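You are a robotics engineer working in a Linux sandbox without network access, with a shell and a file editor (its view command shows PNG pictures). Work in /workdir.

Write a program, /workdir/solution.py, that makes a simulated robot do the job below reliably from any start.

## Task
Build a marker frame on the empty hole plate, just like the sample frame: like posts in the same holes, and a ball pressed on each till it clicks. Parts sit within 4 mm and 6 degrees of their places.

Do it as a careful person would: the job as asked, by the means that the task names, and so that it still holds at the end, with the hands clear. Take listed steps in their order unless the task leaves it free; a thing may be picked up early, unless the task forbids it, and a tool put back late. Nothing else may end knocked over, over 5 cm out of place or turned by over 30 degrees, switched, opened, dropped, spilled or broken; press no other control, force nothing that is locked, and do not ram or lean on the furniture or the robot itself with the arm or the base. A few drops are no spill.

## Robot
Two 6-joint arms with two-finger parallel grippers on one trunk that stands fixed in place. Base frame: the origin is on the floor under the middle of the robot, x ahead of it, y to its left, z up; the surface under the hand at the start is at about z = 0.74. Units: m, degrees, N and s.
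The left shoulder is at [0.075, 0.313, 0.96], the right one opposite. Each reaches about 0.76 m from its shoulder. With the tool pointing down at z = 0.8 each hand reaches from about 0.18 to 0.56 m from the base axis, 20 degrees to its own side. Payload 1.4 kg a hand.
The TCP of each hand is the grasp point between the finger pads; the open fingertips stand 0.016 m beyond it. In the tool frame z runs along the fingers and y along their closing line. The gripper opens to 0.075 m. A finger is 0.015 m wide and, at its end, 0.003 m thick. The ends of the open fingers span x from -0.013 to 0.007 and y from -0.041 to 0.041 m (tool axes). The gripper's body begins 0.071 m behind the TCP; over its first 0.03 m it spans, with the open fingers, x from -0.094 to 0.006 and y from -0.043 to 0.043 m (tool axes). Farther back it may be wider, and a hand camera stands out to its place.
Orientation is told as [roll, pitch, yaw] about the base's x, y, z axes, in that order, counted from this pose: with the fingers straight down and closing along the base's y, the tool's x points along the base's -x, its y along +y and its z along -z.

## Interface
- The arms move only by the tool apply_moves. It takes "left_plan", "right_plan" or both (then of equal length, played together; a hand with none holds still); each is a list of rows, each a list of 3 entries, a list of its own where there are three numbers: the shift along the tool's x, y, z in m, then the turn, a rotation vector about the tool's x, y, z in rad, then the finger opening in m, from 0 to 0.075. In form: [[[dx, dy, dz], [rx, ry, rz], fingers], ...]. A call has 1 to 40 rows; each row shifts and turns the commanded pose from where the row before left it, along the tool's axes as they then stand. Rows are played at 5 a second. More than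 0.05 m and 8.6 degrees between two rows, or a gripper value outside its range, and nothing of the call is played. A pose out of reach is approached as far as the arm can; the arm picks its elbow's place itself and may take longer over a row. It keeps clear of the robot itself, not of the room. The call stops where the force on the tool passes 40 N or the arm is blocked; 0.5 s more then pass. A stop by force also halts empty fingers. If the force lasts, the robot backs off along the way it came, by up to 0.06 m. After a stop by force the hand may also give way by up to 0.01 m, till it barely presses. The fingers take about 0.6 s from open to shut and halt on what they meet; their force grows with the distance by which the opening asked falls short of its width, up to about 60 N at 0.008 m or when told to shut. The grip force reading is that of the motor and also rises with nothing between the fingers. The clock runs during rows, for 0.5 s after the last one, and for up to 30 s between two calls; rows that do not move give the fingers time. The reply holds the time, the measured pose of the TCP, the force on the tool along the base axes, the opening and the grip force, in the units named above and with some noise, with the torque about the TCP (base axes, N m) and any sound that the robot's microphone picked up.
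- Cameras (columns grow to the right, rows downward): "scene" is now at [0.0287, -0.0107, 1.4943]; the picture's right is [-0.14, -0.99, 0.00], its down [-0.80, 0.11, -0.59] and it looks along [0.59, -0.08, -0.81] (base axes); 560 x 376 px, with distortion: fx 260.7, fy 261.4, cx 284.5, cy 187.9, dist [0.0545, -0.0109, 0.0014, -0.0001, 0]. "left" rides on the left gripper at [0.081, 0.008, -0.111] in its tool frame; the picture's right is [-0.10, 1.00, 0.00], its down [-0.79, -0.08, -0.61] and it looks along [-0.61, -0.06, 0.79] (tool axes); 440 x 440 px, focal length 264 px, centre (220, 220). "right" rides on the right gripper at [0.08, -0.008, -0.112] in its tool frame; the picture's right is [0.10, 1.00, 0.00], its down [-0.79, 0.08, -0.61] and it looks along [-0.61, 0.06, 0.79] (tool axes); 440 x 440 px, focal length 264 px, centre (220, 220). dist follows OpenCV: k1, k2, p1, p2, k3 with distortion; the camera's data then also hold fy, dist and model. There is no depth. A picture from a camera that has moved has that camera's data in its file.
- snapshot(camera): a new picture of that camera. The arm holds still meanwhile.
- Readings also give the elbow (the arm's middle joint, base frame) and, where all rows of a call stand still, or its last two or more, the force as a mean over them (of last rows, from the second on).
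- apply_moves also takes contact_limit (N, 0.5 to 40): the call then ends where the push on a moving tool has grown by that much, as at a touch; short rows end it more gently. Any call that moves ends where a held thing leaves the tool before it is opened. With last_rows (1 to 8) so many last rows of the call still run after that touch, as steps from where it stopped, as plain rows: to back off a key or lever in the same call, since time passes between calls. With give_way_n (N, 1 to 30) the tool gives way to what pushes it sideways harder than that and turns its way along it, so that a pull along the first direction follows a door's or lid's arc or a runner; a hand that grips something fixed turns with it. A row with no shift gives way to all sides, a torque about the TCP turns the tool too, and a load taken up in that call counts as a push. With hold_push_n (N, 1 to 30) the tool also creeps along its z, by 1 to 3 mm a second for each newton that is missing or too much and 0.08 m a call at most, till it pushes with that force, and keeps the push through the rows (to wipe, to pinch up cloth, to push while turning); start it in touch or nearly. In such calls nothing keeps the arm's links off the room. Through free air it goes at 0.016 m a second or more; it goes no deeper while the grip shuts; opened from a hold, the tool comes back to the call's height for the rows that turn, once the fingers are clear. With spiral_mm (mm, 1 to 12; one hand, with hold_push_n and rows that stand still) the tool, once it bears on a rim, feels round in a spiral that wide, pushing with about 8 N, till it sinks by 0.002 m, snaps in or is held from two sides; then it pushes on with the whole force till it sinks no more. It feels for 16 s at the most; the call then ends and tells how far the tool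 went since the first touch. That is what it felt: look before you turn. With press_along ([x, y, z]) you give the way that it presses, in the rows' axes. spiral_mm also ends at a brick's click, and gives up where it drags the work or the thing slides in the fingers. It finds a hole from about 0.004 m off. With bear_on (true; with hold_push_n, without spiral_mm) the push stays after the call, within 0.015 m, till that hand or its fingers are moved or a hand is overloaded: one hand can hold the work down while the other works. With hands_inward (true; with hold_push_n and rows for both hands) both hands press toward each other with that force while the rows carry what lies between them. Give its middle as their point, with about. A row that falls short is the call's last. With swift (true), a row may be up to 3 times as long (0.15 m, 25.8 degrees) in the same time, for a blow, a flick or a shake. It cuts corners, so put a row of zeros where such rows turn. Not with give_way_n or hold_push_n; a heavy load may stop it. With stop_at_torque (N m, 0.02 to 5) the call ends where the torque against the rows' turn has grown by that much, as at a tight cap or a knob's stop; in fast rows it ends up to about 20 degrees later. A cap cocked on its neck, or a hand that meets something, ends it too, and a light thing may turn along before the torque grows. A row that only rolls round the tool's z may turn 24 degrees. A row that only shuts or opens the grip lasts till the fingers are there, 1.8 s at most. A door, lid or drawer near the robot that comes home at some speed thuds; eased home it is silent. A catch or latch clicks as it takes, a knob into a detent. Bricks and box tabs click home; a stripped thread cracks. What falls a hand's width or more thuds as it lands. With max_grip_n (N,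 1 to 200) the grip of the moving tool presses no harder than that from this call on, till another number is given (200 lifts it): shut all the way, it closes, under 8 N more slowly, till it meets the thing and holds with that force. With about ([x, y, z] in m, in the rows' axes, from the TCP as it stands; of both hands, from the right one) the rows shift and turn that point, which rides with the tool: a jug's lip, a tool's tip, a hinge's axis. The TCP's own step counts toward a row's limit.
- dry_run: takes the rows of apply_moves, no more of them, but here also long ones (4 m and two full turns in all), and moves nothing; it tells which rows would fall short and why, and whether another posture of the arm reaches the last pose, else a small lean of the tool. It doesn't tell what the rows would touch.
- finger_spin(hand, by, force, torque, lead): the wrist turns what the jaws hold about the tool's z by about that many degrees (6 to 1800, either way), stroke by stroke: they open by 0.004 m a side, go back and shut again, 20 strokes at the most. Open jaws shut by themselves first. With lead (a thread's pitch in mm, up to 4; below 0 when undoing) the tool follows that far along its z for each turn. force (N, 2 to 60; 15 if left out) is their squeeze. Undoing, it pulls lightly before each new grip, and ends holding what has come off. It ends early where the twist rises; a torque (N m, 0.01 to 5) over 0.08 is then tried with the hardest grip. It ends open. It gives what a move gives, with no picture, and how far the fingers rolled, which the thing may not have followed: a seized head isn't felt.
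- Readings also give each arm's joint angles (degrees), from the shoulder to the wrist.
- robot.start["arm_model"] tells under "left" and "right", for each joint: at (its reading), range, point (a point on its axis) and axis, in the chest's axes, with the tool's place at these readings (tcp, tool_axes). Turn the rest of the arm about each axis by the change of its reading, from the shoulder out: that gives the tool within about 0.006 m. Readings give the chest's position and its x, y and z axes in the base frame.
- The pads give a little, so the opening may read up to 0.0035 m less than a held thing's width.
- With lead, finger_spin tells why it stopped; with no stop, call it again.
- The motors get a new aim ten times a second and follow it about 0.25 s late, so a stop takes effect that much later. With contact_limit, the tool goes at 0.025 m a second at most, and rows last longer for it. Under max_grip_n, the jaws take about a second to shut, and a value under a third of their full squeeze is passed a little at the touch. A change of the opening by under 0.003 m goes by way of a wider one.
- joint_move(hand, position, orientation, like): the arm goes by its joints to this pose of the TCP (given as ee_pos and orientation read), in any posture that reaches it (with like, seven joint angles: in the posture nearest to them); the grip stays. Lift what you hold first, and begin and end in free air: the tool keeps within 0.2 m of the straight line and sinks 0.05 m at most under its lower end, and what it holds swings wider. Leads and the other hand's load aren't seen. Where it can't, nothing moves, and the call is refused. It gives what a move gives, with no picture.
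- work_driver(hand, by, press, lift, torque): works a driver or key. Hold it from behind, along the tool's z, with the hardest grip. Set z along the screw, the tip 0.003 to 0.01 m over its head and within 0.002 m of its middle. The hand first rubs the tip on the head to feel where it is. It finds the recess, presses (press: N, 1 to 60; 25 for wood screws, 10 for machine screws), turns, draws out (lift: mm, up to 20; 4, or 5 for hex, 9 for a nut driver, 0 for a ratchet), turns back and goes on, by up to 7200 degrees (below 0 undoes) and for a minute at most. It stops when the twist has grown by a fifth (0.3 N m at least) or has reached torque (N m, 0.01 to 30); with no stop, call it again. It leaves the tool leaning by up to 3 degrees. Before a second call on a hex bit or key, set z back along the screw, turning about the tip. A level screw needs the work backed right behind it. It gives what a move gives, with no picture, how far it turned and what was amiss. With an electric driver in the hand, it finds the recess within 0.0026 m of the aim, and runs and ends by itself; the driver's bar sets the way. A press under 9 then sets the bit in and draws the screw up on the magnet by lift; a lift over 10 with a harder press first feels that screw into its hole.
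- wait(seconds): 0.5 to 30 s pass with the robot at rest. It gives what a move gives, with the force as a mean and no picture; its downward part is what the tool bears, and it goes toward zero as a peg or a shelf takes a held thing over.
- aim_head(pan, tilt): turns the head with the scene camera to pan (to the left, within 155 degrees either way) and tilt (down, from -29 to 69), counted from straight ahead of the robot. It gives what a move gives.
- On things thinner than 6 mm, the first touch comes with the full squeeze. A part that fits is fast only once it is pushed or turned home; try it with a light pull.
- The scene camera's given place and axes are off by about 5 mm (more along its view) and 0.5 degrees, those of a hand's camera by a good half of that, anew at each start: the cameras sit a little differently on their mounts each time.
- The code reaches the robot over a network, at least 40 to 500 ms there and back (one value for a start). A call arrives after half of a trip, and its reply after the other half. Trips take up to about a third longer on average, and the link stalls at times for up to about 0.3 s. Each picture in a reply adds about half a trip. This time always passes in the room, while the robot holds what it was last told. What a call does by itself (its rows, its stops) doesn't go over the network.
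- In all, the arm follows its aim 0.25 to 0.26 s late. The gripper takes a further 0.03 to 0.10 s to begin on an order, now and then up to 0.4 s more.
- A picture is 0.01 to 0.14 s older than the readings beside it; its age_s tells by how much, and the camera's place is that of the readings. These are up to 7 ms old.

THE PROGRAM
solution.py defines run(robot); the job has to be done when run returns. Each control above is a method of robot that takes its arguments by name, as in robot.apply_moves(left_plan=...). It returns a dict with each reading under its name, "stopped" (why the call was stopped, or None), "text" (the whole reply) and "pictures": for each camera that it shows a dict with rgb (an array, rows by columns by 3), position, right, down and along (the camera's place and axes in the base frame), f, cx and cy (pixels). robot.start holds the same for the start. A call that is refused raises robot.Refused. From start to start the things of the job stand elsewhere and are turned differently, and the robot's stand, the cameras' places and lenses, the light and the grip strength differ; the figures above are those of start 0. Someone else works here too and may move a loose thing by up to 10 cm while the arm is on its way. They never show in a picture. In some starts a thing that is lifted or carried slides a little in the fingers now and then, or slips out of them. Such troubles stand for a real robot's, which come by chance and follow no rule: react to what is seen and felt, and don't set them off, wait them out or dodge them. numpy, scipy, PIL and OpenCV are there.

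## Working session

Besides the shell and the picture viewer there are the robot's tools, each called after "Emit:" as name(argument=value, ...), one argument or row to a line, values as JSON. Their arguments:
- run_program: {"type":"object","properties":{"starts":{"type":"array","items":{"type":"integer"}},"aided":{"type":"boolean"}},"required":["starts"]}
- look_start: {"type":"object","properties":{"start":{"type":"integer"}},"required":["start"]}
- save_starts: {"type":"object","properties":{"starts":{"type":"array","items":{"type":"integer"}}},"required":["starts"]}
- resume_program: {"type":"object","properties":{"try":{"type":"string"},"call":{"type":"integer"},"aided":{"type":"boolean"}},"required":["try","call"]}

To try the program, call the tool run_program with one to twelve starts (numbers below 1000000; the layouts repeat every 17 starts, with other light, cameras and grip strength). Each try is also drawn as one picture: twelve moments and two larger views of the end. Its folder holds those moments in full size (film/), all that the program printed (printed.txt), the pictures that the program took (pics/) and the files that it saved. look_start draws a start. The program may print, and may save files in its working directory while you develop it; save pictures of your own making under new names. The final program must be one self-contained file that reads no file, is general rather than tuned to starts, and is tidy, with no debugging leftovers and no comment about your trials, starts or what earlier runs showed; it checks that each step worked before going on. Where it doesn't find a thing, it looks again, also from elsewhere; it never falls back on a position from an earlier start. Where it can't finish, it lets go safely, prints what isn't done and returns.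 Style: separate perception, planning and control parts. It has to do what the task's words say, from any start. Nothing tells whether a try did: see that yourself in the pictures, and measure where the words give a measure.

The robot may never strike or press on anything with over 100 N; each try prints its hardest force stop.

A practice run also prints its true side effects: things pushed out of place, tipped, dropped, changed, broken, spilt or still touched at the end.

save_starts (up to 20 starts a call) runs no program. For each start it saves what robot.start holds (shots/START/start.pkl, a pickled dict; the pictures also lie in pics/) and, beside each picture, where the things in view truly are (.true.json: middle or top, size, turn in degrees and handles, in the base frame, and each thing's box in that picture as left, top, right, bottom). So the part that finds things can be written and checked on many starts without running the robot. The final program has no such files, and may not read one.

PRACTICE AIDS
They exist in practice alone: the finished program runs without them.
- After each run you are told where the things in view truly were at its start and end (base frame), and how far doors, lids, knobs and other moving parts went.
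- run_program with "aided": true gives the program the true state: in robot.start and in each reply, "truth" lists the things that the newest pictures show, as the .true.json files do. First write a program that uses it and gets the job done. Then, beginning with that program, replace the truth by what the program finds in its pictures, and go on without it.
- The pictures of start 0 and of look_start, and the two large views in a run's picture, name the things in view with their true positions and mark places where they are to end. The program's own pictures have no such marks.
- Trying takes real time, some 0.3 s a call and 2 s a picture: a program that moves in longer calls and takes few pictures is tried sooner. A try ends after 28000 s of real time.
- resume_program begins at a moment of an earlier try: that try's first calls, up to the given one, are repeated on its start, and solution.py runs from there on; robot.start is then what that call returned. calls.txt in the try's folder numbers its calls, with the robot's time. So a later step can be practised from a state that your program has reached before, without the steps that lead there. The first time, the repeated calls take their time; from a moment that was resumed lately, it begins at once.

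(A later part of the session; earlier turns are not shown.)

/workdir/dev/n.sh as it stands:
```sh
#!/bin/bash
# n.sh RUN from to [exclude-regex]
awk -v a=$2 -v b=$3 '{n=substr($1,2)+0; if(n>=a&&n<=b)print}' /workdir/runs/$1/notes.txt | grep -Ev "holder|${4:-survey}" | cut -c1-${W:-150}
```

```bash
cd /workdir; W=170 bash dev/n.sh 019_start22 150 222 "survey|steer|plate|refit" | sed -e "s/('hole p', [^)]*), //" | head -50
```

```text
[150]l pushed 4 [-1.24  1.72  8.39]  F=[-1.  1.  8.] w=11.2 
[152]l held [-0.03 -0.   -0.01] size cue z 1.74 view 43.21 
[152]l gap [ 0.13  0.84 10.68]  F=[ 1. -0. -0.] w=11.2 
[153]l pushed 9 [-2.48  1.12  7.19]  F=[-2.  0. 11.] w=11.2 
[155]l held [ 0.07 -0.04  0.02] size cue z 1.69 view 43.16 
[155]l gap [ 0.18  0.79 10.69]  F=[-3.  1. -2.] w=11.2 
[157]l held [-0.06  0.   -0.01] size cue z 1.68 view 42.82 
[159]l held [ 0.02 -0.05  0.  ] size cue z 1.78 view 43.25 
[163]l held [-0.01  0.04 -0.  ] size cue z 1.73 view 44.10 
[167]l held [ 0.01 -0.04 -0.  ] size cue z 1.82 view 44.02 
[169]l held [0.02 0.01 0.01] size cue z 1.65 view 43.95 
[169]       truth [('long p', [0.585, 0.064, 0.814], 0)] thought [0.593, 0.0629, 0.8124] 
[170]l STOPPED stopped in row 4 (left hand): the force on the tool passed its limit at 40 N (the readings are from after the stop); the commanded pose is now the measured
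[170]l dipped [-1.6  -0.12 -5.02]  F=[-1.  1.  2.] w=11.2 
[171]l held [-0.01 -0.05 -0.01] size cue z 1.90 view 42.87 
[171]l gap [-1.21  0.12 10.56]  F=[-1.  1.  2.] w=11.2 
[174]l pushed 4 [-1.92  0.2   8.64]  F=[ 1. -1.  9.] w=11.2 
[176]l held [ 0.06 -0.01  0.02] size cue z 1.81 view 43.08 
[176]l gap [-0.38 -0.26 10.5 ]  F=[ 1. -1.  3.] w=11.2 
[177]l pushed 9 [-2.65  0.52  7.29]  F=[ 0. -0. 13.] w=11.2 
[179]l held [ 0.01 -0.05  0.  ] size cue z 2.03 view 43.10 
[179]l gap [-0.24 -0.36 10.51]  F=[0. 1. 2.] w=11.2 
[181]l held [-0.04  0.04 -0.01] size cue z 1.70 view 42.75 
[183]l held [0.02 0.   0.  ] size cue z 1.74 view 42.95 
[186]l held [-0.    0.02  0.  ] size cue z 1.76 view 43.85 
[186]       truth [('long p', [0.585, 0.065, 0.815], 0)] thought [0.5927, 0.0632, 0.8131] 
[187]l STOPPED stopped in row 4 (left hand): the force on the tool passed its limit at 40 N (the readings are from after the stop); the commanded pose is now the measured
[187]l dipped [-2.06  0.19 -5.08]  F=[-1.  0.  1.] w=11.2 
[188]l held [-0.11 -0.01 -0.03] size cue z 1.22 view 42.68 
[188]l gap [-1.84  0.53 10.45]  F=[-1.  0.  1.] w=11.2 
[191]l pushed 4 [-1.4   0.18  8.32]  F=[-1.  0.  7.] w=11.2 
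[193]l held [ 0.02 -0.04  0.  ] size cue z 1.19 view 43.08 
[193]l gap [-0.13 -0.26 10.45]  F=[-0. -1.  1.] w=11.2 
[194]l pushed 9 [-2.44  0.1   7.09]  F=[-3.  2. 11.] w=11.2 
[196]l held [ 0.01 -0.01  0.  ] size cue z 1.16 view 43.03 
[196]l gap [ 0.06 -0.34 10.44]  F=[-1.  1.  1.] w=11.2 
[198]l held [0.06 0.02 0.02] size cue z 1.77 view 42.72 
[200]l held [-0.05 -0.05 -0.02] size cue z 1.05 view 43.25 
[202]l held [-0.02  0.06 -0.  ] size cue z 0.98 view 43.92 
[202]       truth [('long p', [0.585, 0.065, 0.814], 0)] thought [0.5934, 0.0635, 0.8126] 
[203]l dipped [-1.41  0.63 -5.21]  F=[-1. -2.  2.] w=11.2 
[204]l held [ 0.07 -0.06  0.01] size cue z 2.05 view 42.75 
[204]l gap [-1.19  0.82 10.32]  F=[-1. -2.  2.] w=11.2 
[206]l pushed 4 [0.43 0.16 8.27]  F=[ 1. -1.  9.] w=11.2 
[208]l held [-0.01  0.01 -0.  ] size cue z 1.25 view 43.42 
[208]l gap [ 1.83 -0.52 10.29]  F=[-0. -0.  2.] w=11.2 
[209]l pushed 9 [-0.71 -0.15  7.06]  F=[-1. -1. 12.] w=11.2 
[211]l held [ 0.11 -0.03  0.03] size cue z 1.91 view 43.40 
[211]l gap [ 1.96 -0.56 10.23]  F=[-1.  0. -0.] w=11.2 
[213]l held [-0.12  0.05 -0.03] size cue z 1.77 view 43.02 
```

```bash
cd /workdir; ls; ls src dev runs | head -150; cat /tmp/harvest.out | tail -20; wc -l src/*.py
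```

```text
dev
pics
runs
shots
solution.py
src
start0
dev:
__pycache__
build.sh
cal.pkl
cal_extract.py
cal_fit.py
cal_fit2.py
col.py
dbg.py
ed.py
ev_013_start0.pkl
ev_013_start8.pkl
exp1.py
exp2.py
fitfk.py
harvest.py
kin.py
main.py
mont.py
n.sh
pnp0.py
r1.py
r10.py
r11.py
r12.py
r13.py
r14.py
r2.py
r3.py
r4.py
r5.py
r6.py
r7.py
r8.py
r9.py
reach.py
replay.py
rings0.py
rp.py
sheet.py
src_v1
src_v2
stiff.py
stub_main.py
t_cal.py
t_choice.py
t_col.py
t_plan.py
t_sample.py
t_scene.py
t_size.py
t_sv.py
tips.py
txt.py
v
wrap.py

runs:
003_start0
004_start0
005_start0
005_start13
005_start2
005_start8
006_start0
007_start0
008_start0
009_start0
010_start0
011_start0
012_start0
012_start2
012_start8
013_start0
013_start8
014_start8
015_start0
015_start8
018_start1
018_start14
018_start2
018_start4
019_start17
019_start18
019_start20
019_start21
019_start22
019_start23
019_start24
019_start25
019_start26
019_start27
019_start29
019_start32

src:
p0_head.py
p1_kin.py
p2_see.py
p3_plan.py
p3b_choice.py
p4_ctrl.py
p5_job.py
   249 src/p0_head.py
   141 src/p1_kin.py
   791 src/p2_see.py
   283 src/p3_plan.py
   170 src/p3b_choice.py
   215 src/p4_ctrl.py
   561 src/p5_job.py
  2410 total
```

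```bash
cd /workdir; cat src/p0_head.py src/p1_kin.py
```

```text
"""Build a marker frame on the empty hole plate, like the sample frame.

The head camera tells roughly where things are.  The hand cameras measure them
exactly; the white rings of the plate also show how far each hand truly is
from where its motors say.  Every part is then picked, measured in the fingers,
lined up over its hole or stud and pressed home, and the result is looked at.

Sections: geometry, things, kinematics, perception, planning, control, the job.
Lengths are in metres and angles in radians.
"""
from dataclasses import dataclass, field, replace
from functools import cached_property, lru_cache, partial

import cv2
import numpy as np
from scipy.optimize import least_squares, linear_sum_assignment
from scipy.spatial.transform import Rotation

# =============================================================================
# Geometry
# =============================================================================

MM = 0.001
DEG = np.pi / 180
UP = np.array([0.0, 0.0, 1.0])
X, Y, Z = range(3)


def score_of(scored):
    return scored[0]


def norm(v):
    return np.linalg.norm(v, axis=-1)


def unit(v):
    return v / np.maximum(norm(v), 1e-12)[..., None]


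def dot(a, b):
    return np.sum(a * b, axis=-1)


def ramp(value, low, high):
    """0 at low, 1 at high, level beyond them."""
    return np.clip((value - low) / (high - low), 0, 1)


def angle_between(a, b):
    return np.arccos(np.clip(dot(unit(a), unit(b)), -1, 1))


def heading(angle):
    """Level unit vectors at these angles from the x axis."""
    angle = np.asarray(angle, float)
    return np.stack([np.cos(angle), np.sin(angle), np.zeros_like(angle)], -1)


def turn(vector):
    return Rotation.from_rotvec(vector).as_matrix()


def turn_vector(matrix):
    return Rotation.from_matrix(matrix).as_rotvec()


def turn_about(axis, angle):
    """Rotation matrices about one coordinate axis, for any array of angles."""
    angle = np.asarray(angle, float)
    j, k = (axis + 1) % 3, (axis + 2) % 3
    matrix = np.zeros(angle.shape + (3, 3))
    matrix[..., axis, axis] = 1
    matrix[..., j, j] = matrix[..., k, k] = np.cos(angle)
    matrix[..., k, j] = np.sin(angle)
    matrix[..., j, k] = -np.sin(angle)
    return matrix


def turn_between(a, b):
    """The smallest rotation that takes direction a to direction b."""
    return turn(unit(np.cross(a, b)) * angle_between(a, b))


def across(axis):
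    """Two unit vectors at right angles to the axis and to each other."""
    one = unit(np.cross([0.0, 1.0, 0.0] if abs(axis[Y]) < 0.9 else UP, axis))
    return one, np.cross(axis, one)


def grid_of(*ranges):
    """All combinations of the given values, one to a row."""
    return np.stack(np.meshgrid(*ranges, indexing="ij"), -1).reshape(-1, len(ranges))


def spread(reach, step):
    count = int(round(reach / step))
    return np.arange(-count, count + 1) * step


@dataclass(frozen=True)
class Pose:
    """A rigid placement, or an array of them."""
    rot: np.ndarray
    pos: np.ndarray

    def __matmul__(self, other):
        return Pose(self.rot @ other.rot, self.place(other.pos))

    def __getitem__(self, index):
        return Pose(self.rot[index], self.pos[index])

    def place(self, points):
        return self.pos + np.einsum("...ij,...j->...i", self.rot, points)

    def place_all(self, points):
        """Every point under every pose."""
        return self.pos[..., None, :] + points @ np.swapaxes(self.rot, -1, -2)

    def inverse(self):
        back = np.swapaxes(self.rot, -1, -2)
        return Pose(back, -np.einsum("...ij,...j->...i", back, self.pos))

    def shifted(self, shift):
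        pos = self.pos + shift
        return Pose(np.broadcast_to(self.rot, pos.shape + (3,)), pos)

    def turned(self, rot, about):
        return Pose(rot @ self.rot, about + rot @ (self.pos - about))

    @property
    def yaw(self):
        return np.arctan2(self.rot[..., Y, X], self.rot[..., X, X])


def level_pose(x, y, z, yaw):
    return Pose(turn_about(Z, yaw), np.stack(np.broadcast_arrays(x, y, z), -1).astype(float))


# =============================================================================
# Things
# =============================================================================

TABLE_Z = 0.74
PLATE_Z = TABLE_Z + 20 * MM
WORK_AREA = np.array([[0.21, -0.53], [0.93, 0.53]])

# The plate's frame lies on its top, amid the holes, x along the lettered side.
HOLES = np.array([[(i - 1.5) * 0.05, (j - 1) * 0.05, 0] for j in range(3) for i in range(4)])
HOLE_NAMES = [letter + digit for digit in "123" for letter in "ABCD"]
RING_RADIUS = 7.28 * MM
PLATE_MIDDLE = np.array([-5, -4, 0]) * MM
PLATE_HALF = np.array([101, 76]) * MM
CORNER_MARK = np.array([-96.5, -72, 0]) * MM
HOLDER_HALF = np.array([64, 47]) * MM
HOLDER_NESTS = grid_of([-42, 0, 42], [-25, 25], [0]) * MM
PEG_HOLDER_Z, HOLE_HOLDER_Z = TABLE_Z + 12 * MM, TABLE_Z + 20 * MM

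STUD_LENGTH, STUD_RADIUS = 9 * MM, 2.5 * MM
SOCKET_RADIUS = 7 * MM


@dataclass(frozen=True)
class Kind:
    """A sort of part.  Its origin is a post's shoulder or a ball's middle."""
    name: str
    colour: str
    radius: float
    body: float      # length of the coloured body above the origin
    below: float     # from the origin down to the foot's or socket's end
    stroke: float    # how far it travels from first entering to being home

    @property
    def above(self):
        return self.body + STUD_LENGTH if self.body else self.radius


BALL = Kind("ball", "pale", 12 * MM, 0.0, 20 * MM, STUD_LENGTH)
POSTS = tuple(Kind(name + " post", colour, 6.5 * MM, body * MM, 15 * MM, 15 * MM)
              for name, colour, body in
              (("short", "red", 26), ("medium", "yellow", 44), ("long", "blue", 62)))
LYING_BALL_TILT = 73 * DEG


@dataclass(frozen=True, eq=False)
class Part:
    kind: Kind
    origin: np.ndarray
    axis: np.ndarray = field(default_factory=UP.copy)

    def at(self, height):
        return self.origin + height * self.axis

    def moved(self, pose):
        return Part(self.kind, pose.place(self.origin), pose.rot @ self.axis)

    @property
    def middle(self):
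        return self.at(self.kind.body / 2)

    @property
    def tip(self):
        """The end that goes first into the hole or onto the stud."""
        return self.at(-self.kind.below)

    @property
    def tilt(self):
        return angle_between(self.axis, UP)

    @property
    def upright(self):
        return self.tilt < 20 * DEG


def seated(kind, plate, hole, post_kind=None):
    """A part as it sits when home: a post in the hole, or a ball on that post."""
    height = post_kind.body + BALL.below if kind is BALL else 0.0
    return Part(kind, HOLES[hole] + height * UP).moved(plate)


def covers(pose, half, points, margin=0.0):
    """Whether points lie over the rectangle of this half size about the pose."""
    local = pose.inverse().place(points)
    return np.all(np.abs(local[..., :2]) < half + margin, axis=-1)


def plate_middle(plate):
    return Pose(plate.rot, plate.place(PLATE_MIDDLE))


# The fingers in the tool frame: wedges with one edge along z.
FINGER_TIP = np.array([4.5, 1.5, 16.0]) * MM   # y counts from the inner face
FINGER_NEAR_X = 7 * MM
FINGER_Z = np.array([-70, -48, -6, 8, 16]) * MM
FINGER_FAR_X = np.array([-76, -54, -17, -7, 1]) * MM
FINGER_THICKNESS = np.array([24, 22.5, 6.5, 4, 3]) * MM
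FULL_OPENING = 75 * MM


def inside_hand(points, opening, margin):
    """Whether points of the tool frame lie in the fingers or the gripper's body."""
    x, y, z = points[..., X], np.abs(points[..., Y]) - opening / 2, points[..., Z]
    finger = ((z < FINGER_Z[-1] + margin) & (y > -margin)
              & (y < np.interp(z, FINGER_Z, FINGER_THICKNESS) + margin)
              & (x > np.interp(z, FINGER_Z, FINGER_FAR_X) - margin))
    body = (z < -58 * MM) & (np.abs(points[..., Y]) < max(opening / 2 + 28 * MM, 48 * MM))
    return (finger | body) & (x < FINGER_NEAR_X + margin) & (x > -0.1)


# =============================================================================
# Kinematics
# =============================================================================

SIDES = {"left": 1, "right": -1}
TOOL_DOWN = np.diag([-1.0, 1.0, -1.0])
SHOULDER = np.array([0.06, 0.3, 0.9593])
SHOULDER_OFFSET, UPPER_ARM, WRIST = 0.02, 0.264, 0.0742
FOREARM, FOREARM_BEND = np.hypot(0.245, 0.06), np.arctan2(0.06, 0.245)
WRIST_TO_TCP = np.array([0.044, 0.0, 0.1657])
JOINT_RANGE = np.array([[-100, -25, 34, -80, 12, -110], [110, 100, 166, 82, 168, 110]]) * DEG


def tool_rotation(tilt, yaw):
    """Fingers closing level, leaning by tilt so that they point along yaw."""
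    return turn_about(Z, yaw) @ turn_about(Y, -np.asarray(tilt)) @ TOOL_DOWN


def shoulder_of(side):
    return SHOULDER * [1, side, 1]


def bearing(side, point):
    """Direction of a point as seen from the shoulder."""
    offset = point - shoulder_of(side)
    return np.arctan2(offset[..., Y], offset[..., X])


def forward(q, side):
    """Tool pose for joint angles (the wrist's yaw reads 90 degrees when straight)."""
    upper = q[..., 1]
    fore = upper + q[..., 2] - FOREARM_BEND
    pitch = q[..., 1:4].sum(-1)
    out = (SHOULDER_OFFSET + UPPER_ARM * np.sin(upper) + FOREARM * np.sin(fore)
           + WRIST * np.sin(pitch))
    high = UPPER_ARM * np.cos(upper) + FOREARM * np.cos(fore) + WRIST * np.cos(pitch)
    swing = -side * q[..., 0]
    rot = (turn_about(Z, swing) @ turn_about(Y, pitch)
           @ turn_about(X, -side * (q[..., 4] - np.pi / 2)) @ turn_about(Z, -side * q[..., 5]))
    wrist = shoulder_of(side) + heading(swing) * out[..., None] + UP * high[..., None]
    return Pose(rot, wrist + rot @ WRIST_TO_TCP)


def inverse(pose, side):
    """Joint angles for tool poses; NaN where the arm is too short."""
    wrist = pose.pos - pose.rot @ WRIST_TO_TCP - shoulder_of(side)
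    swing = np.arctan2(wrist[..., Y], wrist[..., X])
    rot = turn_about(Z, -swing) @ pose.rot
    pitch = np.arctan2(rot[..., X, Z], rot[..., Z, Z]) % (2 * np.pi)
    yaw = np.arcsin(np.clip(-rot[..., Y, Z], -1, 1))
    roll = np.arctan2(rot[..., Y, X], rot[..., Y, Y])
    out = norm(wrist[..., :2]) - SHOULDER_OFFSET - WRIST * np.sin(pitch)
    high = wrist[..., Z] - WRIST * np.cos(pitch)
    cosine = (out ** 2 + high ** 2 - UPPER_ARM ** 2 - FOREARM ** 2) / (2 * UPPER_ARM * FOREARM)
    bend = np.arccos(np.where(np.abs(cosine) <= 1, cosine, np.nan))
    upper = np.arctan2(out, high) - np.arctan2(FOREARM * np.sin(bend),
                                               UPPER_ARM + FOREARM * np.cos(bend))
    elbow = bend + FOREARM_BEND
    return np.stack([-side * swing, upper, elbow, pitch - upper - elbow,
                     np.pi / 2 - side * yaw, -side * roll], -1)


def in_range(q, slack=0.0):
    return np.all((q > JOINT_RANGE[0] - slack) & (q < JOINT_RANGE[1] + slack), axis=-1)


def jacobian(q, side, point):
    """How a point of the tool frame moves, and the tool turns, with each joint."""
    step = 1e-5
    here, there = forward(q, side), forward(q + step * np.eye(6), side)
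    return np.vstack([(there.place(point) - here.place(point)).T,
                      turn_vector(there.rot @ here.rot.T).T]) / step


def blend(q, joint_doubt, pose, turn_doubt, side):
    """The joint angles that agree best with rough ones and with a reading of the tool's pose."""
    here = forward(q, side)
    doubt = np.repeat([0.08 * MM, turn_doubt], 3)
    slopes = jacobian(q, side, np.zeros(3)) / doubt[:, None]
    miss = np.concatenate([pose.pos - here.pos, turn_vector(pose.rot @ here.rot.T)]) / doubt
    return q + np.linalg.solve(slopes.T @ slopes + np.eye(6) / joint_doubt ** 2, slopes.T @ miss)


def weight_torques(q):
    """Rough torques (N m) of the arm's own weight on its six joints."""
    upper = np.sin(q[..., 1])
    fore = np.sin(q[..., 1] + q[..., 2] - FOREARM_BEND)
    pitch, yaw = q[..., 1:4].sum(-1), q[..., 4] - np.pi / 2
    wrist = np.sin(pitch) * (0.87 + 0.62 * np.cos(yaw))
    elbow = wrist + 4.9 * fore
    none = np.zeros_like(upper)
    return np.stack([none, elbow + 8.3 * upper, elbow, wrist,
                     0.62 * np.cos(pitch) * np.sin(yaw), none], -1)


def sliding_lag(q):
    """How far the aims lie ahead of joints that slide back, and of joints that slide forth."""
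    load = np.abs(weight_torques(q)) * [0, 1, 0, 0, 0, 0]
    return (([0.6, 0.6, 1.4, 1.35, 1.1, 0.9] + 0.14 * load) * DEG,
            ([0.6, 0.5, 0.85, 1.45, 1.05, 0.85] + 0.11 * load) * DEG)


@dataclass(frozen=True)
class ArmModel:
    """How the true tool pose follows from what the motors read."""
    side: int
    values: np.ndarray

    # Joint zeros, sag per N m, the shoulder's shift and lean, the tool's shift and turn.
    SPREAD = np.concatenate([np.array([0.6, 0.6, 0.5, 2.2, 1.8, 2.0]) * DEG,
                             np.array([0.04, 0.08, 0.25, 0.25]) * DEG,
                             np.array([7, 4, 2.5]) * MM, np.array([0.4, 0.4]) * DEG,
                             np.full(3, 1.0 * MM), np.full(3, 0.25 * DEG)])

    @classmethod
    def typical(cls, side):
        values = np.zeros(len(cls.SPREAD))
        values[6:10] = np.array([0.02, 0.07, 0.35, 0.3]) * DEG
        values[13:15] = np.array([0.4 * side, -0.7]) * DEG
        return cls(side, values)

    @cached_property
    def mount(self):
        rot, shoulder = turn([*self.values[13:15], 0]), shoulder_of(self.side)
        return Pose(rot, shoulder - rot @ shoulder + self.values[10:13])

    @cached_property
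    def flange(self):
        return Pose(turn(self.values[18:21]), self.values[15:18])

    def joint_errors(self, q):
        return self.values[:6] + weight_torques(q) * np.r_[0, self.values[6:10], 0]

    def pose(self, q):
        return self.mount @ forward(q + self.joint_errors(q), self.side) @ self.flange

    def joints(self, pose):
        true = inverse(self.mount.inverse() @ pose @ self.flange.inverse(), self.side)
        return true - self.joint_errors(true - self.joint_errors(true))
```

```bash
cd /workdir; sed -n 1,420p src/p2_see.py
```

```text
# =============================================================================
# Perception: pictures
# =============================================================================

TABLE_COLOUR = np.array([0.85, 1.0, 0.86])   # under white light, green set to 1


def table_colour(rgb):
    """The table's colour in a picture: that of its greenest large area."""
    smooth = cv2.blur(rgb.astype(np.float32), (5, 5))
    r, g, b = np.moveaxis(smooth, -1, 0)
    greenness = g / (r + b + 1) * (g > 60)
    return np.median(smooth[np.abs(greenness - np.percentile(greenness, 92)) < 0.015], axis=0)


def camera_pose(picture):
    axes = np.stack([picture["right"], picture["down"], picture["along"]], 1)
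    return Pose(Rotation.from_matrix(axes).as_matrix(), np.array(picture["position"], float))


def sample(image, pixels, outside=0.0):
    """Interpolated values of an image at any array of (column, row) places."""
    flat = np.nan_to_num(pixels.reshape(-1, 2), nan=-9).astype(np.float32)
    width = 1024
    padded = np.zeros((-(-max(len(flat), 1) // width) * width, 2), np.float32)
    padded[:len(flat)] = flat
    values = cv2.remap(image, padded.reshape(-1, width, 2), None, cv2.INTER_LINEAR,
                       borderMode=cv2.BORDER_CONSTANT, borderValue=(outside,) * 3)
    return values.reshape(len(padded), -1)[:len(flat)].reshape(pixels.shape[:-1] + image.shape[2:])


class View:
    """A white-balanced picture with its camera, and the hand if that is in it."""

    def __init__(self, picture, camera, table, tool=None, opening=None):
        self.camera, self.tool, self.opening = camera, tool, opening
        self.focal = np.array([picture["f"], picture.get("fy", picture["f"])])
        self.centre = np.array([picture["cx"], picture["cy"]]) - 0.5
        self.distortion = np.array(picture.get("dist", np.zeros(5)), float)
        self.rgb = (picture["rgb"] * (TABLE_COLOUR / table)).astype(np.float32)
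        self.size = np.array(self.rgb.shape[1::-1])

    @property
    def eye(self):
        return self.camera.pos

    def project(self, points):
        local = (points - self.eye) @ self.camera.rot
        flat = local[..., :2] / np.maximum(local[..., 2:], 1e-3)
        if self.distortion.any():
            k1, k2, p1, p2, k3 = self.distortion
            x, y = flat[..., 0], flat[..., 1]
            r2 = np.minimum(x * x + y * y, 4.0)
            radial = 1 + r2 * (k1 + r2 * (k2 + r2 * k3))
            flat = np.stack([x * radial + 2 * p1 * x * y + p2 * (r2 + 2 * x * x),
                             y * radial + 2 * p2 * x * y + p1 * (r2 + 2 * y * y)], -1)
        return flat * self.focal + self.centre

    def rays(self, pixels):
        flat = ((pixels - self.centre) / self.focal).reshape(-1, 1, 2)
        flat = cv2.undistortPoints(flat, np.eye(3), self.distortion).reshape(pixels.shape)
        return unit(np.concatenate([flat, np.ones_like(flat[..., :1])], -1)) @ self.camera.rot.T

    def at_height(self, points, z):
        """Where the lines of sight through these points come to height z."""
        rays = points - self.eye
        return self.eye + rays * ((z - self.eye[Z]) / np.minimum(rays[..., Z], -1e-4))[..., None]

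    def shows(self, points, margin=1.5 * MM):
        """Whether points are in the picture and not behind the hand."""
        pixels = self.project(points)
        shown = np.all((pixels > 3) & (pixels < self.size - 4), axis=-1)
        if self.tool is not None:
            to_tool = self.tool.inverse()
            eye = to_tool.place(self.eye)
            rays = to_tool.place(points) - eye
            depths = np.minimum(np.arange(0.06, 0.175, 0.0025), norm(rays)[..., None])
            along = eye + unit(rays)[..., None, :] * depths[..., None]
            shown &= ~inside_hand(along, self.opening, margin).any(-1)
        return shown

    @cached_property
    def likeness(self):
        """For each colour that matters, how much every pixel looks like it (0 to 1)."""
        r, g, b = np.moveaxis(self.rgb, -1, 0)
        light = (r + g + b) / 3
        hue = (g - b) / np.maximum(r - b, 0.05)
        scale = np.maximum(light, 0.3)
        warmth, greenness = (r - b) / scale, (g - (r + b) / 2) / scale
        maps = {
            "red": ramp((r - g) / scale, 0.05, 0.4) * ramp(hue, 0.55, 0.35) * ramp(r, 1.15, 0.95),
            "orange": ramp(r - b, 0.4, 0.8) * ramp(hue, 0.2, 0.3) * ramp(hue, 0.65, 0.55),
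            "yellow": ramp(warmth, 0.35, 0.65) * ramp(hue, 0.48, 0.6) * ramp(light, 0.12, 0.25),
            "blue": ramp(-warmth, 0.12, 0.5),
            "beige": ramp(warmth, 0.07, 0.13) * ramp(greenness, 0.1, 0.06) * ramp(light, 0.7, 0.95),
            "pale": ramp(greenness, 0.125, 0.06) * ramp(np.abs(warmth), 0.15, 0.08)
            * ramp(light, 0.45, 0.65),
            "green": ramp(greenness, 0.07, 0.12) * ramp(np.abs(warmth), 0.3, 0.15)
            * ramp(light, 0.3, 0.45),
            "dark": ramp(self.rgb.max(-1), 0.6, 0.35),
        }
        return {name: image.astype(np.float32) for name, image in maps.items()}

    @cached_property
    def contrast(self):
        """Linear colour mixes, in which an edge of that colour keeps its exact place."""
        r, g, b = np.moveaxis(self.rgb, -1, 0)
        light = (r + g + b) / 3
        return {"red": r - g, "yellow": (r + g) / 2 - b, "blue": b - r, "dark": -light,
                "white": self.rgb.min(-1),
                "any": np.stack([light, r + b - 2 * g, 1.2 * (r - b)], -1)}


class Chart:
    """A picture redrawn on a level plane, as if seen from straight above."""

    def __init__(self, view, low, high, cell, z):
        self.low, self.cell = np.array(low[:2]), cell
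        xs, ys = np.meshgrid(np.arange(low[X], high[X], cell), np.arange(low[Y], high[Y], cell))
        self.points = np.stack([xs, ys, np.full_like(xs, z)], -1)
        self.pixels = view.project(self.points)
        step = 1 if view.tool is None else 4
        shown = view.shows(self.points[::step, ::step], 3 * MM).astype(np.float32)
        self.shown = cv2.resize(shown, xs.shape[::-1], interpolation=cv2.INTER_LINEAR)

    def draw(self, image):
        return sample(image, self.pixels)

    def read(self, drawing, points):
        return sample(drawing, (points[..., :2] - self.low) / self.cell)

    def offsets(self, reach):
        """The (x, y) places of the cells of a square filter."""
        steps = spread(reach, self.cell)
        return np.stack(np.meshgrid(steps, steps), -1)


def contrast_filter(inside, outside):
    return (inside / inside.sum() - outside / outside.sum()).astype(np.float32)


# =============================================================================
# Perception: plates, holders and clutter
# =============================================================================

def find_rectangles(chart, drawing, half, count, least):
    """Level poses (yaw up to a half turn) of the best matching rectangles."""
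    offsets = chart.offsets(norm(half) + 12 * MM)
    yaws = np.arange(0, 180, 3) * DEG
    scores = []
    for yaw in yaws:
        beyond = np.max(np.abs(offsets @ turn_about(Z, yaw)[:2, :2]) - half, axis=-1)
        kernel = contrast_filter((beyond < 0) & (beyond > -20 * MM), (beyond > 0) & (beyond < 10 * MM))
        scores.append(cv2.filter2D(drawing, -1, kernel))
    best, yaw_index = np.max(scores, axis=0), np.argmax(scores, axis=0)
    found = []
    while len(found) < count and best.max() > least:
        cell = np.unravel_index(best.argmax(), best.shape)
        found.append(level_pose(*chart.points[cell], yaws[yaw_index[cell]]))
        best[norm(chart.points - chart.points[cell]) < 1.8 * half.min()] = 0
    return found


def ring_response(view, chart):
    distance = norm(chart.offsets(13 * MM))
    kernel = contrast_filter(np.abs(distance - RING_RADIUS) < 1.3 * MM,
                             (distance < 4 * MM) | (np.abs(distance - 11.5 * MM) < 1.3 * MM))
    return cv2.filter2D(chart.draw(view.contrast["white"]), -1, kernel) * chart.shown


def search_plate(view, guess, reach, swing):
    """The level pose near the guess that best explains rings, outline and corner mark.

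    Returns it with its score and, for each hole, the nearest ring and its strength.
    """
    span = reach + 0.15
    chart = Chart(view, guess.pos - span, guess.pos + span, 1.5 * MM, PLATE_Z)
    rings = ring_response(view, chart)
    rings = np.clip(rings / max(np.percentile(rings, 99.95), 0.05), 0, 1).astype(np.float32)
    soft_rings = cv2.GaussianBlur(cv2.dilate(rings, np.ones((5, 5))), (0, 0), 1.5)
    mark = cv2.GaussianBlur(chart.draw(view.likeness["orange"]), (0, 0), 3)
    dark = (chart.draw(view.likeness["dark"]) - 0.5) * chart.shown

    steps = grid_of(spread(reach, 3 * MM), spread(reach, 3 * MM), spread(swing, 1.5 * DEG))
    poses = level_pose(guess.pos[X] + steps[:, 0], guess.pos[Y] + steps[:, 1], PLATE_Z,
                       guess.yaw + steps[:, 2])
    border = np.array([[x, y, 0] for x in (-1, -0.5, 0, 0.5, 1) for y in (-1, -0.33, 0.33, 1)
                       if 1 in (abs(x), abs(y))])
    inner = PLATE_MIDDLE + border * [*(PLATE_HALF - 6 * MM), 0]
    scores = (chart.read(soft_rings, poses.place_all(HOLES)).sum(-1)
              + 4 * chart.read(mark, poses.place(CORNER_MARK))
              + 8 * chart.read(dark, poses.place_all(inner)).mean(-1))
    pose = poses[scores.argmax()]

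    around = np.pad(grid_of(*[spread(7 * MM, 0.5 * MM)] * 2), ((0, 0), (0, 1)))
    places = pose.place(HOLES)[:, None] + around
    strength = chart.read(rings, places)
    return pose, scores.max(), places[np.arange(len(HOLES)), strength.argmax(1)], strength.max(1)


def nudged(pose, change):
    return Pose(turn(change[3:]) @ pose.rot, pose.pos + change[:3])


@dataclass(frozen=True)
class PlateSight:
    """A plate as one picture shows it, with the covariance of (shift, turn)."""
    pose: Pose
    covariance: np.ndarray
    rings: int


def track_plate(view, guess, least_rings):
    """Fit the plate's full pose to its white rings, from a guess a few mm off."""
    doubt = np.repeat([6 * MM, 1 * DEG], 3)
    spokes = np.tile(heading(np.arange(20) * 18 * DEG), (len(HOLES), 1))
    hole_of = np.repeat(np.arange(len(HOLES)), 20)
    on_ring = HOLES[hole_of] + spokes * RING_RADIUS
    shown = view.shows(guess.place(on_ring), 2.5 * MM)
    change = np.zeros(6)
    for reach in (4.5 * MM, 3.2 * MM, 2.6 * MM):
        pose = nudged(guess, change * doubt)
        steps = np.linspace(-reach, reach, 25)
        profile = sample(view.contrast["white"], view.project(
            pose.place(on_ring[:, None] + spokes[:, None] * steps[:, None])))
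        floor = np.maximum(profile[:, :3].min(1), profile[:, -3:].min(1))
        height = profile.max(1) - floor
        good = shown & (floor < 0.65) & (height > 0.2)
        if good.sum() < 20:
            return None
        weight = np.clip(profile - (floor + 0.4 * height)[:, None], 0, None)[good]
        ridge = on_ring[good] + spokes[good] * (weight @ steps / weight.sum(1))[:, None]
        seen = view.project(pose.place(ridge))
        tangent = view.project(pose.place(ridge + np.cross(UP, spokes[good]) * 1e-4)) - seen
        normal = unit(tangent[:, ::-1] * [1, -1])

        def misfit(values):
            pixels = view.project(nudged(guess, values * doubt).place(on_ring[good]))
            return np.concatenate([dot(pixels - seen, normal) / 0.25, values])

        fit = least_squares(misfit, change, loss="soft_l1")
        change = fit.x
    agreeing = np.bincount(hole_of[good][np.abs(fit.fun[:-6]) < 2], minlength=len(HOLES))
    rings = int(np.sum(agreeing >= 8))
    if rings < least_rings or agreeing.sum() < 0.7 * good.sum():
        return None
    covariance = np.linalg.inv(fit.jac.T @ fit.jac) * np.outer(doubt, doubt)
    return PlateSight(nudged(guess, change * doubt), covariance, rings)


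def locate_plate(view, guess, least_rings):
    """The plate's pose in a hand camera's picture, when the guess may be far off."""
    pose, score, rings, strength = search_plate(view, guess, 30 * MM, 9 * DEG)
    clear = strength > 0.35
    if clear.sum() < 4 or score < 5:
        return None
    doubt = np.repeat([15 * MM, 4 * DEG], 3)
    seen = view.project(rings[clear])

    def misfit(values):
        pixels = view.project(nudged(pose, values * doubt).place(HOLES[clear]))
        return np.concatenate([(pixels - seen).ravel() / 0.7, values])

    change = least_squares(misfit, np.zeros(6), loss="soft_l1").x
    return track_plate(view, nudged(pose, change * doubt), least_rings)


def find_plates(view):
    """Rough poses of the hole plates in the head camera's picture, the clearest first."""
    chart = Chart(view, *WORK_AREA, 4 * MM, (TABLE_Z + PLATE_Z) / 2)
    found = []
    for middle in find_rectangles(chart, chart.draw(view.likeness["dark"]), PLATE_HALF, 4, 0.35):
        tries = []
        for yaw in (middle.yaw, middle.yaw + np.pi):
            pos = middle.pos - turn_about(Z, yaw) @ PLATE_MIDDLE
            tries.append(search_plate(view, level_pose(*pos, yaw), 12 * MM, 6 * DEG)[:2])
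        found.append(max(tries, key=lambda result: result[1]))
    return [pose for pose, score in sorted(found, key=lambda result: -result[1]) if score > 8][:2]


def find_holders(view):
    """The poses of the holders' tops.  The one with dark holes is the thicker."""
    chart = Chart(view, *WORK_AREA, 3 * MM, PEG_HOLDER_Z)
    around = grid_of(*[spread(8 * MM, 2 * MM)] * 2, [0])
    holders = []
    for pose in find_rectangles(chart, chart.draw(view.likeness["beige"]), HOLDER_HALF, 2, 0.45):
        light = sample(view.contrast["white"], view.project(pose.place(HOLDER_NESTS[:, None] + around)))
        holed = np.median(light.min(1)) < 0.55 * np.median(light)
        holders.append(Pose(pose.rot, view.at_height(pose.pos, HOLE_HOLDER_Z if holed else PEG_HOLDER_Z)))
    return holders


def find_bulky_things(view):
    """Large coloured patches, as (pose of the highest that their top may be, half size)."""
    chart = Chart(view, WORK_AREA[0], WORK_AREA[1] + [0.3, 0.4], 3 * MM, TABLE_Z)
    found = []
    for colour in ("red", "yellow", "blue"):
        mask = (chart.draw(view.likeness[colour]) > 0.2).astype(np.uint8)
        mask = cv2.morphologyEx(mask, cv2.MORPH_CLOSE, np.ones((5, 5)))
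        mask = cv2.morphologyEx(mask, cv2.MORPH_OPEN, np.ones((9, 9)))
        for contour in cv2.findContours(mask, cv2.RETR_EXTERNAL, cv2.CHAIN_APPROX_SIMPLE)[0]:
            middle, size, angle = cv2.minAreaRect(contour)
            half = np.array(size) * chart.cell / 2
            if half.prod() > (20 * MM) ** 2:
                height = np.clip(3 * half.min() - 70 * MM, 5 * MM, 0.4)
                place = chart.low + np.array(middle) * chart.cell
                found.append((level_pose(*place, TABLE_Z + height, angle * DEG), half))
    return found


# =============================================================================
# Perception: posts, balls and fingertips
# =============================================================================

BEVEL = 0.4 * MM        # how much its rounded rims shorten a post's outline
COLOUR_FRINGE = 0.7     # pixels by which colour fades out inside an outline
GLOW = 0.1              # pixels by which a pale ball looks larger than it is


def silhouette_scores(view, kind, middles, axes, likeness):
    """For many placements of a part: its colour within the outline, less that round it."""
    rays = unit(middles - view.eye)
    slant = dot(axes, rays)[:, None]
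    lengthwise = unit(axes - rays * slant + 1e-6)
    crosswise = np.cross(rays, lengthwise) * kind.radius
    if kind is BALL:
        half_length = kind.radius
        circle = heading(np.arange(10) * 36 * DEG)[:, :2]
        inside, outside = np.vstack([0.3 * circle[::2], 0.75 * circle]), 1.35 * circle
    else:
        half_length = kind.body / 2 * np.sqrt(1 - slant ** 2) + kind.radius * np.abs(slant)
        inside = grid_of(np.linspace(-0.8, 0.8, 6), [-0.55, 0, 0.55])
        outside = np.vstack([grid_of([-0.5, 0, 0.5], [-1.6, 1.6]), grid_of([-1.25, 1.25], [-0.4, 0.4])])

    def mean_at(pattern):
        points = (middles[:, None] + (lengthwise * half_length)[:, None] * pattern[:, :1]
                  + crosswise[:, None] * pattern[:, 1:])
        return sample(likeness, view.project(points)).mean(1)

    return mean_at(inside) - 0.6 * mean_at(outside)


def spot_part(view, kind, seed, reach, step, support, likeness):
    """How a part best stands, and a post best lies, near the line of sight through seed.

    Returns (score, part) for each, the better first.
    """
    floor = support(view.at_height(seed, PLATE_Z + kind.body / 2))
    shifts = np.pad(grid_of(*[spread(reach, step)] * 2), ((0, 0), (0, 1)))

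    def best(axis, z, bonus=0.0):
        middles = view.at_height(seed, z) + shifts
        scores = silhouette_scores(view, kind, middles, np.broadcast_to(axis, middles.shape), likeness)
        return scores.max() + bonus, Part(kind, middles[scores.argmax()] - axis * kind.body / 2, axis)

    if kind is BALL:
        return [best(UP, floor + BALL.below)]
    standing = best(UP, max(floor, TABLE_Z + kind.below) + kind.body / 2, 0.1)
    lying = max((best(axis, floor + kind.radius) for axis in heading(np.arange(0, 180, 12) * DEG)), key=score_of)
    return sorted([standing, lying], key=score_of, reverse=True)


def paint_out(view, likeness, part, grow):
    """Remove a part's outline from a colour map, so that it is not found again."""
    ends = view.project(np.array([part.origin, part.at(part.kind.body)]))
    depth = dot(part.middle - view.eye, view.camera.rot[:, Z])
    width = 2 * part.kind.radius * view.focal[0] / max(depth, 0.05) + 2 * grow
    start, end = (tuple(int(v) for v in np.clip(np.round(16 * p), -1e5, 1e5)) for p in ends)
    cv2.line(likeness, start, end, 0.0, int(np.ceil(width)), cv2.LINE_8, 4)


def likeness_without(view, kind, known):
    likeness = view.likeness[kind.colour].copy()
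    for part in known:
        if part.kind is kind:
            paint_out(view, likeness, part, 1.5)
    return likeness


def spot_parts(view, kind, support, known):
    """All that looks like a part of this kind, with scores, other than those known."""
    likeness = likeness_without(view, kind, known)
    chart = Chart(view, *WORK_AREA, 2 * MM, PLATE_Z + kind.body / 2)
    blur = 0.6 * kind.radius / chart.cell
    untried = chart.shown.copy()
    found = []
    for _ in range(40):
        drawing = chart.draw(likeness)
        blobs = (cv2.GaussianBlur(drawing, (0, 0), blur)
                 - cv2.GaussianBlur(drawing, (0, 0), 3 * blur)) * untried
        if blobs.max() < 0.17:
            break
        seed = chart.points[np.unravel_index(blobs.argmax(), blobs.shape)]
        score, part = spot_part(view, kind, seed, 8 * MM + kind.body / 2, 1.5 * MM, support, likeness)[0]
        untried[norm(chart.points - seed) < 2 * kind.radius] = 0
        if score > 0.45:
            found.append((score, part))
            paint_out(view, likeness, part, 1.5)
    return found


def arc(centre, radius, toward, sideways, angles):
    """Points and tangents of a circle, the angles counted from the direction toward."""
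    cos, sin = np.cos(angles)[:, None], np.sin(angles)[:, None]
    return centre + radius * (cos * toward + sin * sideways), cos * sideways - sin * toward


def cylinder_outline(eye, part, low, high, radius):
    """The two sides of a cylinder on the part's axis, and a maker of arcs round it."""
    offset = eye - part.origin
    level = offset - dot(offset, part.axis) * part.axis
    toward = unit(level + 1e-9)
    sideways = np.cross(part.axis, toward)
    edge = np.arccos(min(radius / norm(level), 0.9))
    heights = np.linspace(low + 2 * MM, high - 2 * MM, 4 + int((high - low) / (8 * MM)))
    feet = arc(part.origin, radius, toward, sideways, np.array([-edge, edge]))[0]
    points = (feet[:, None] + heights[:, None] * part.axis).reshape(-1, 3)

    def rim(height, far, angles, rim_radius=radius):
        return arc(part.at(height), rim_radius, -toward if far else toward, sideways,
```

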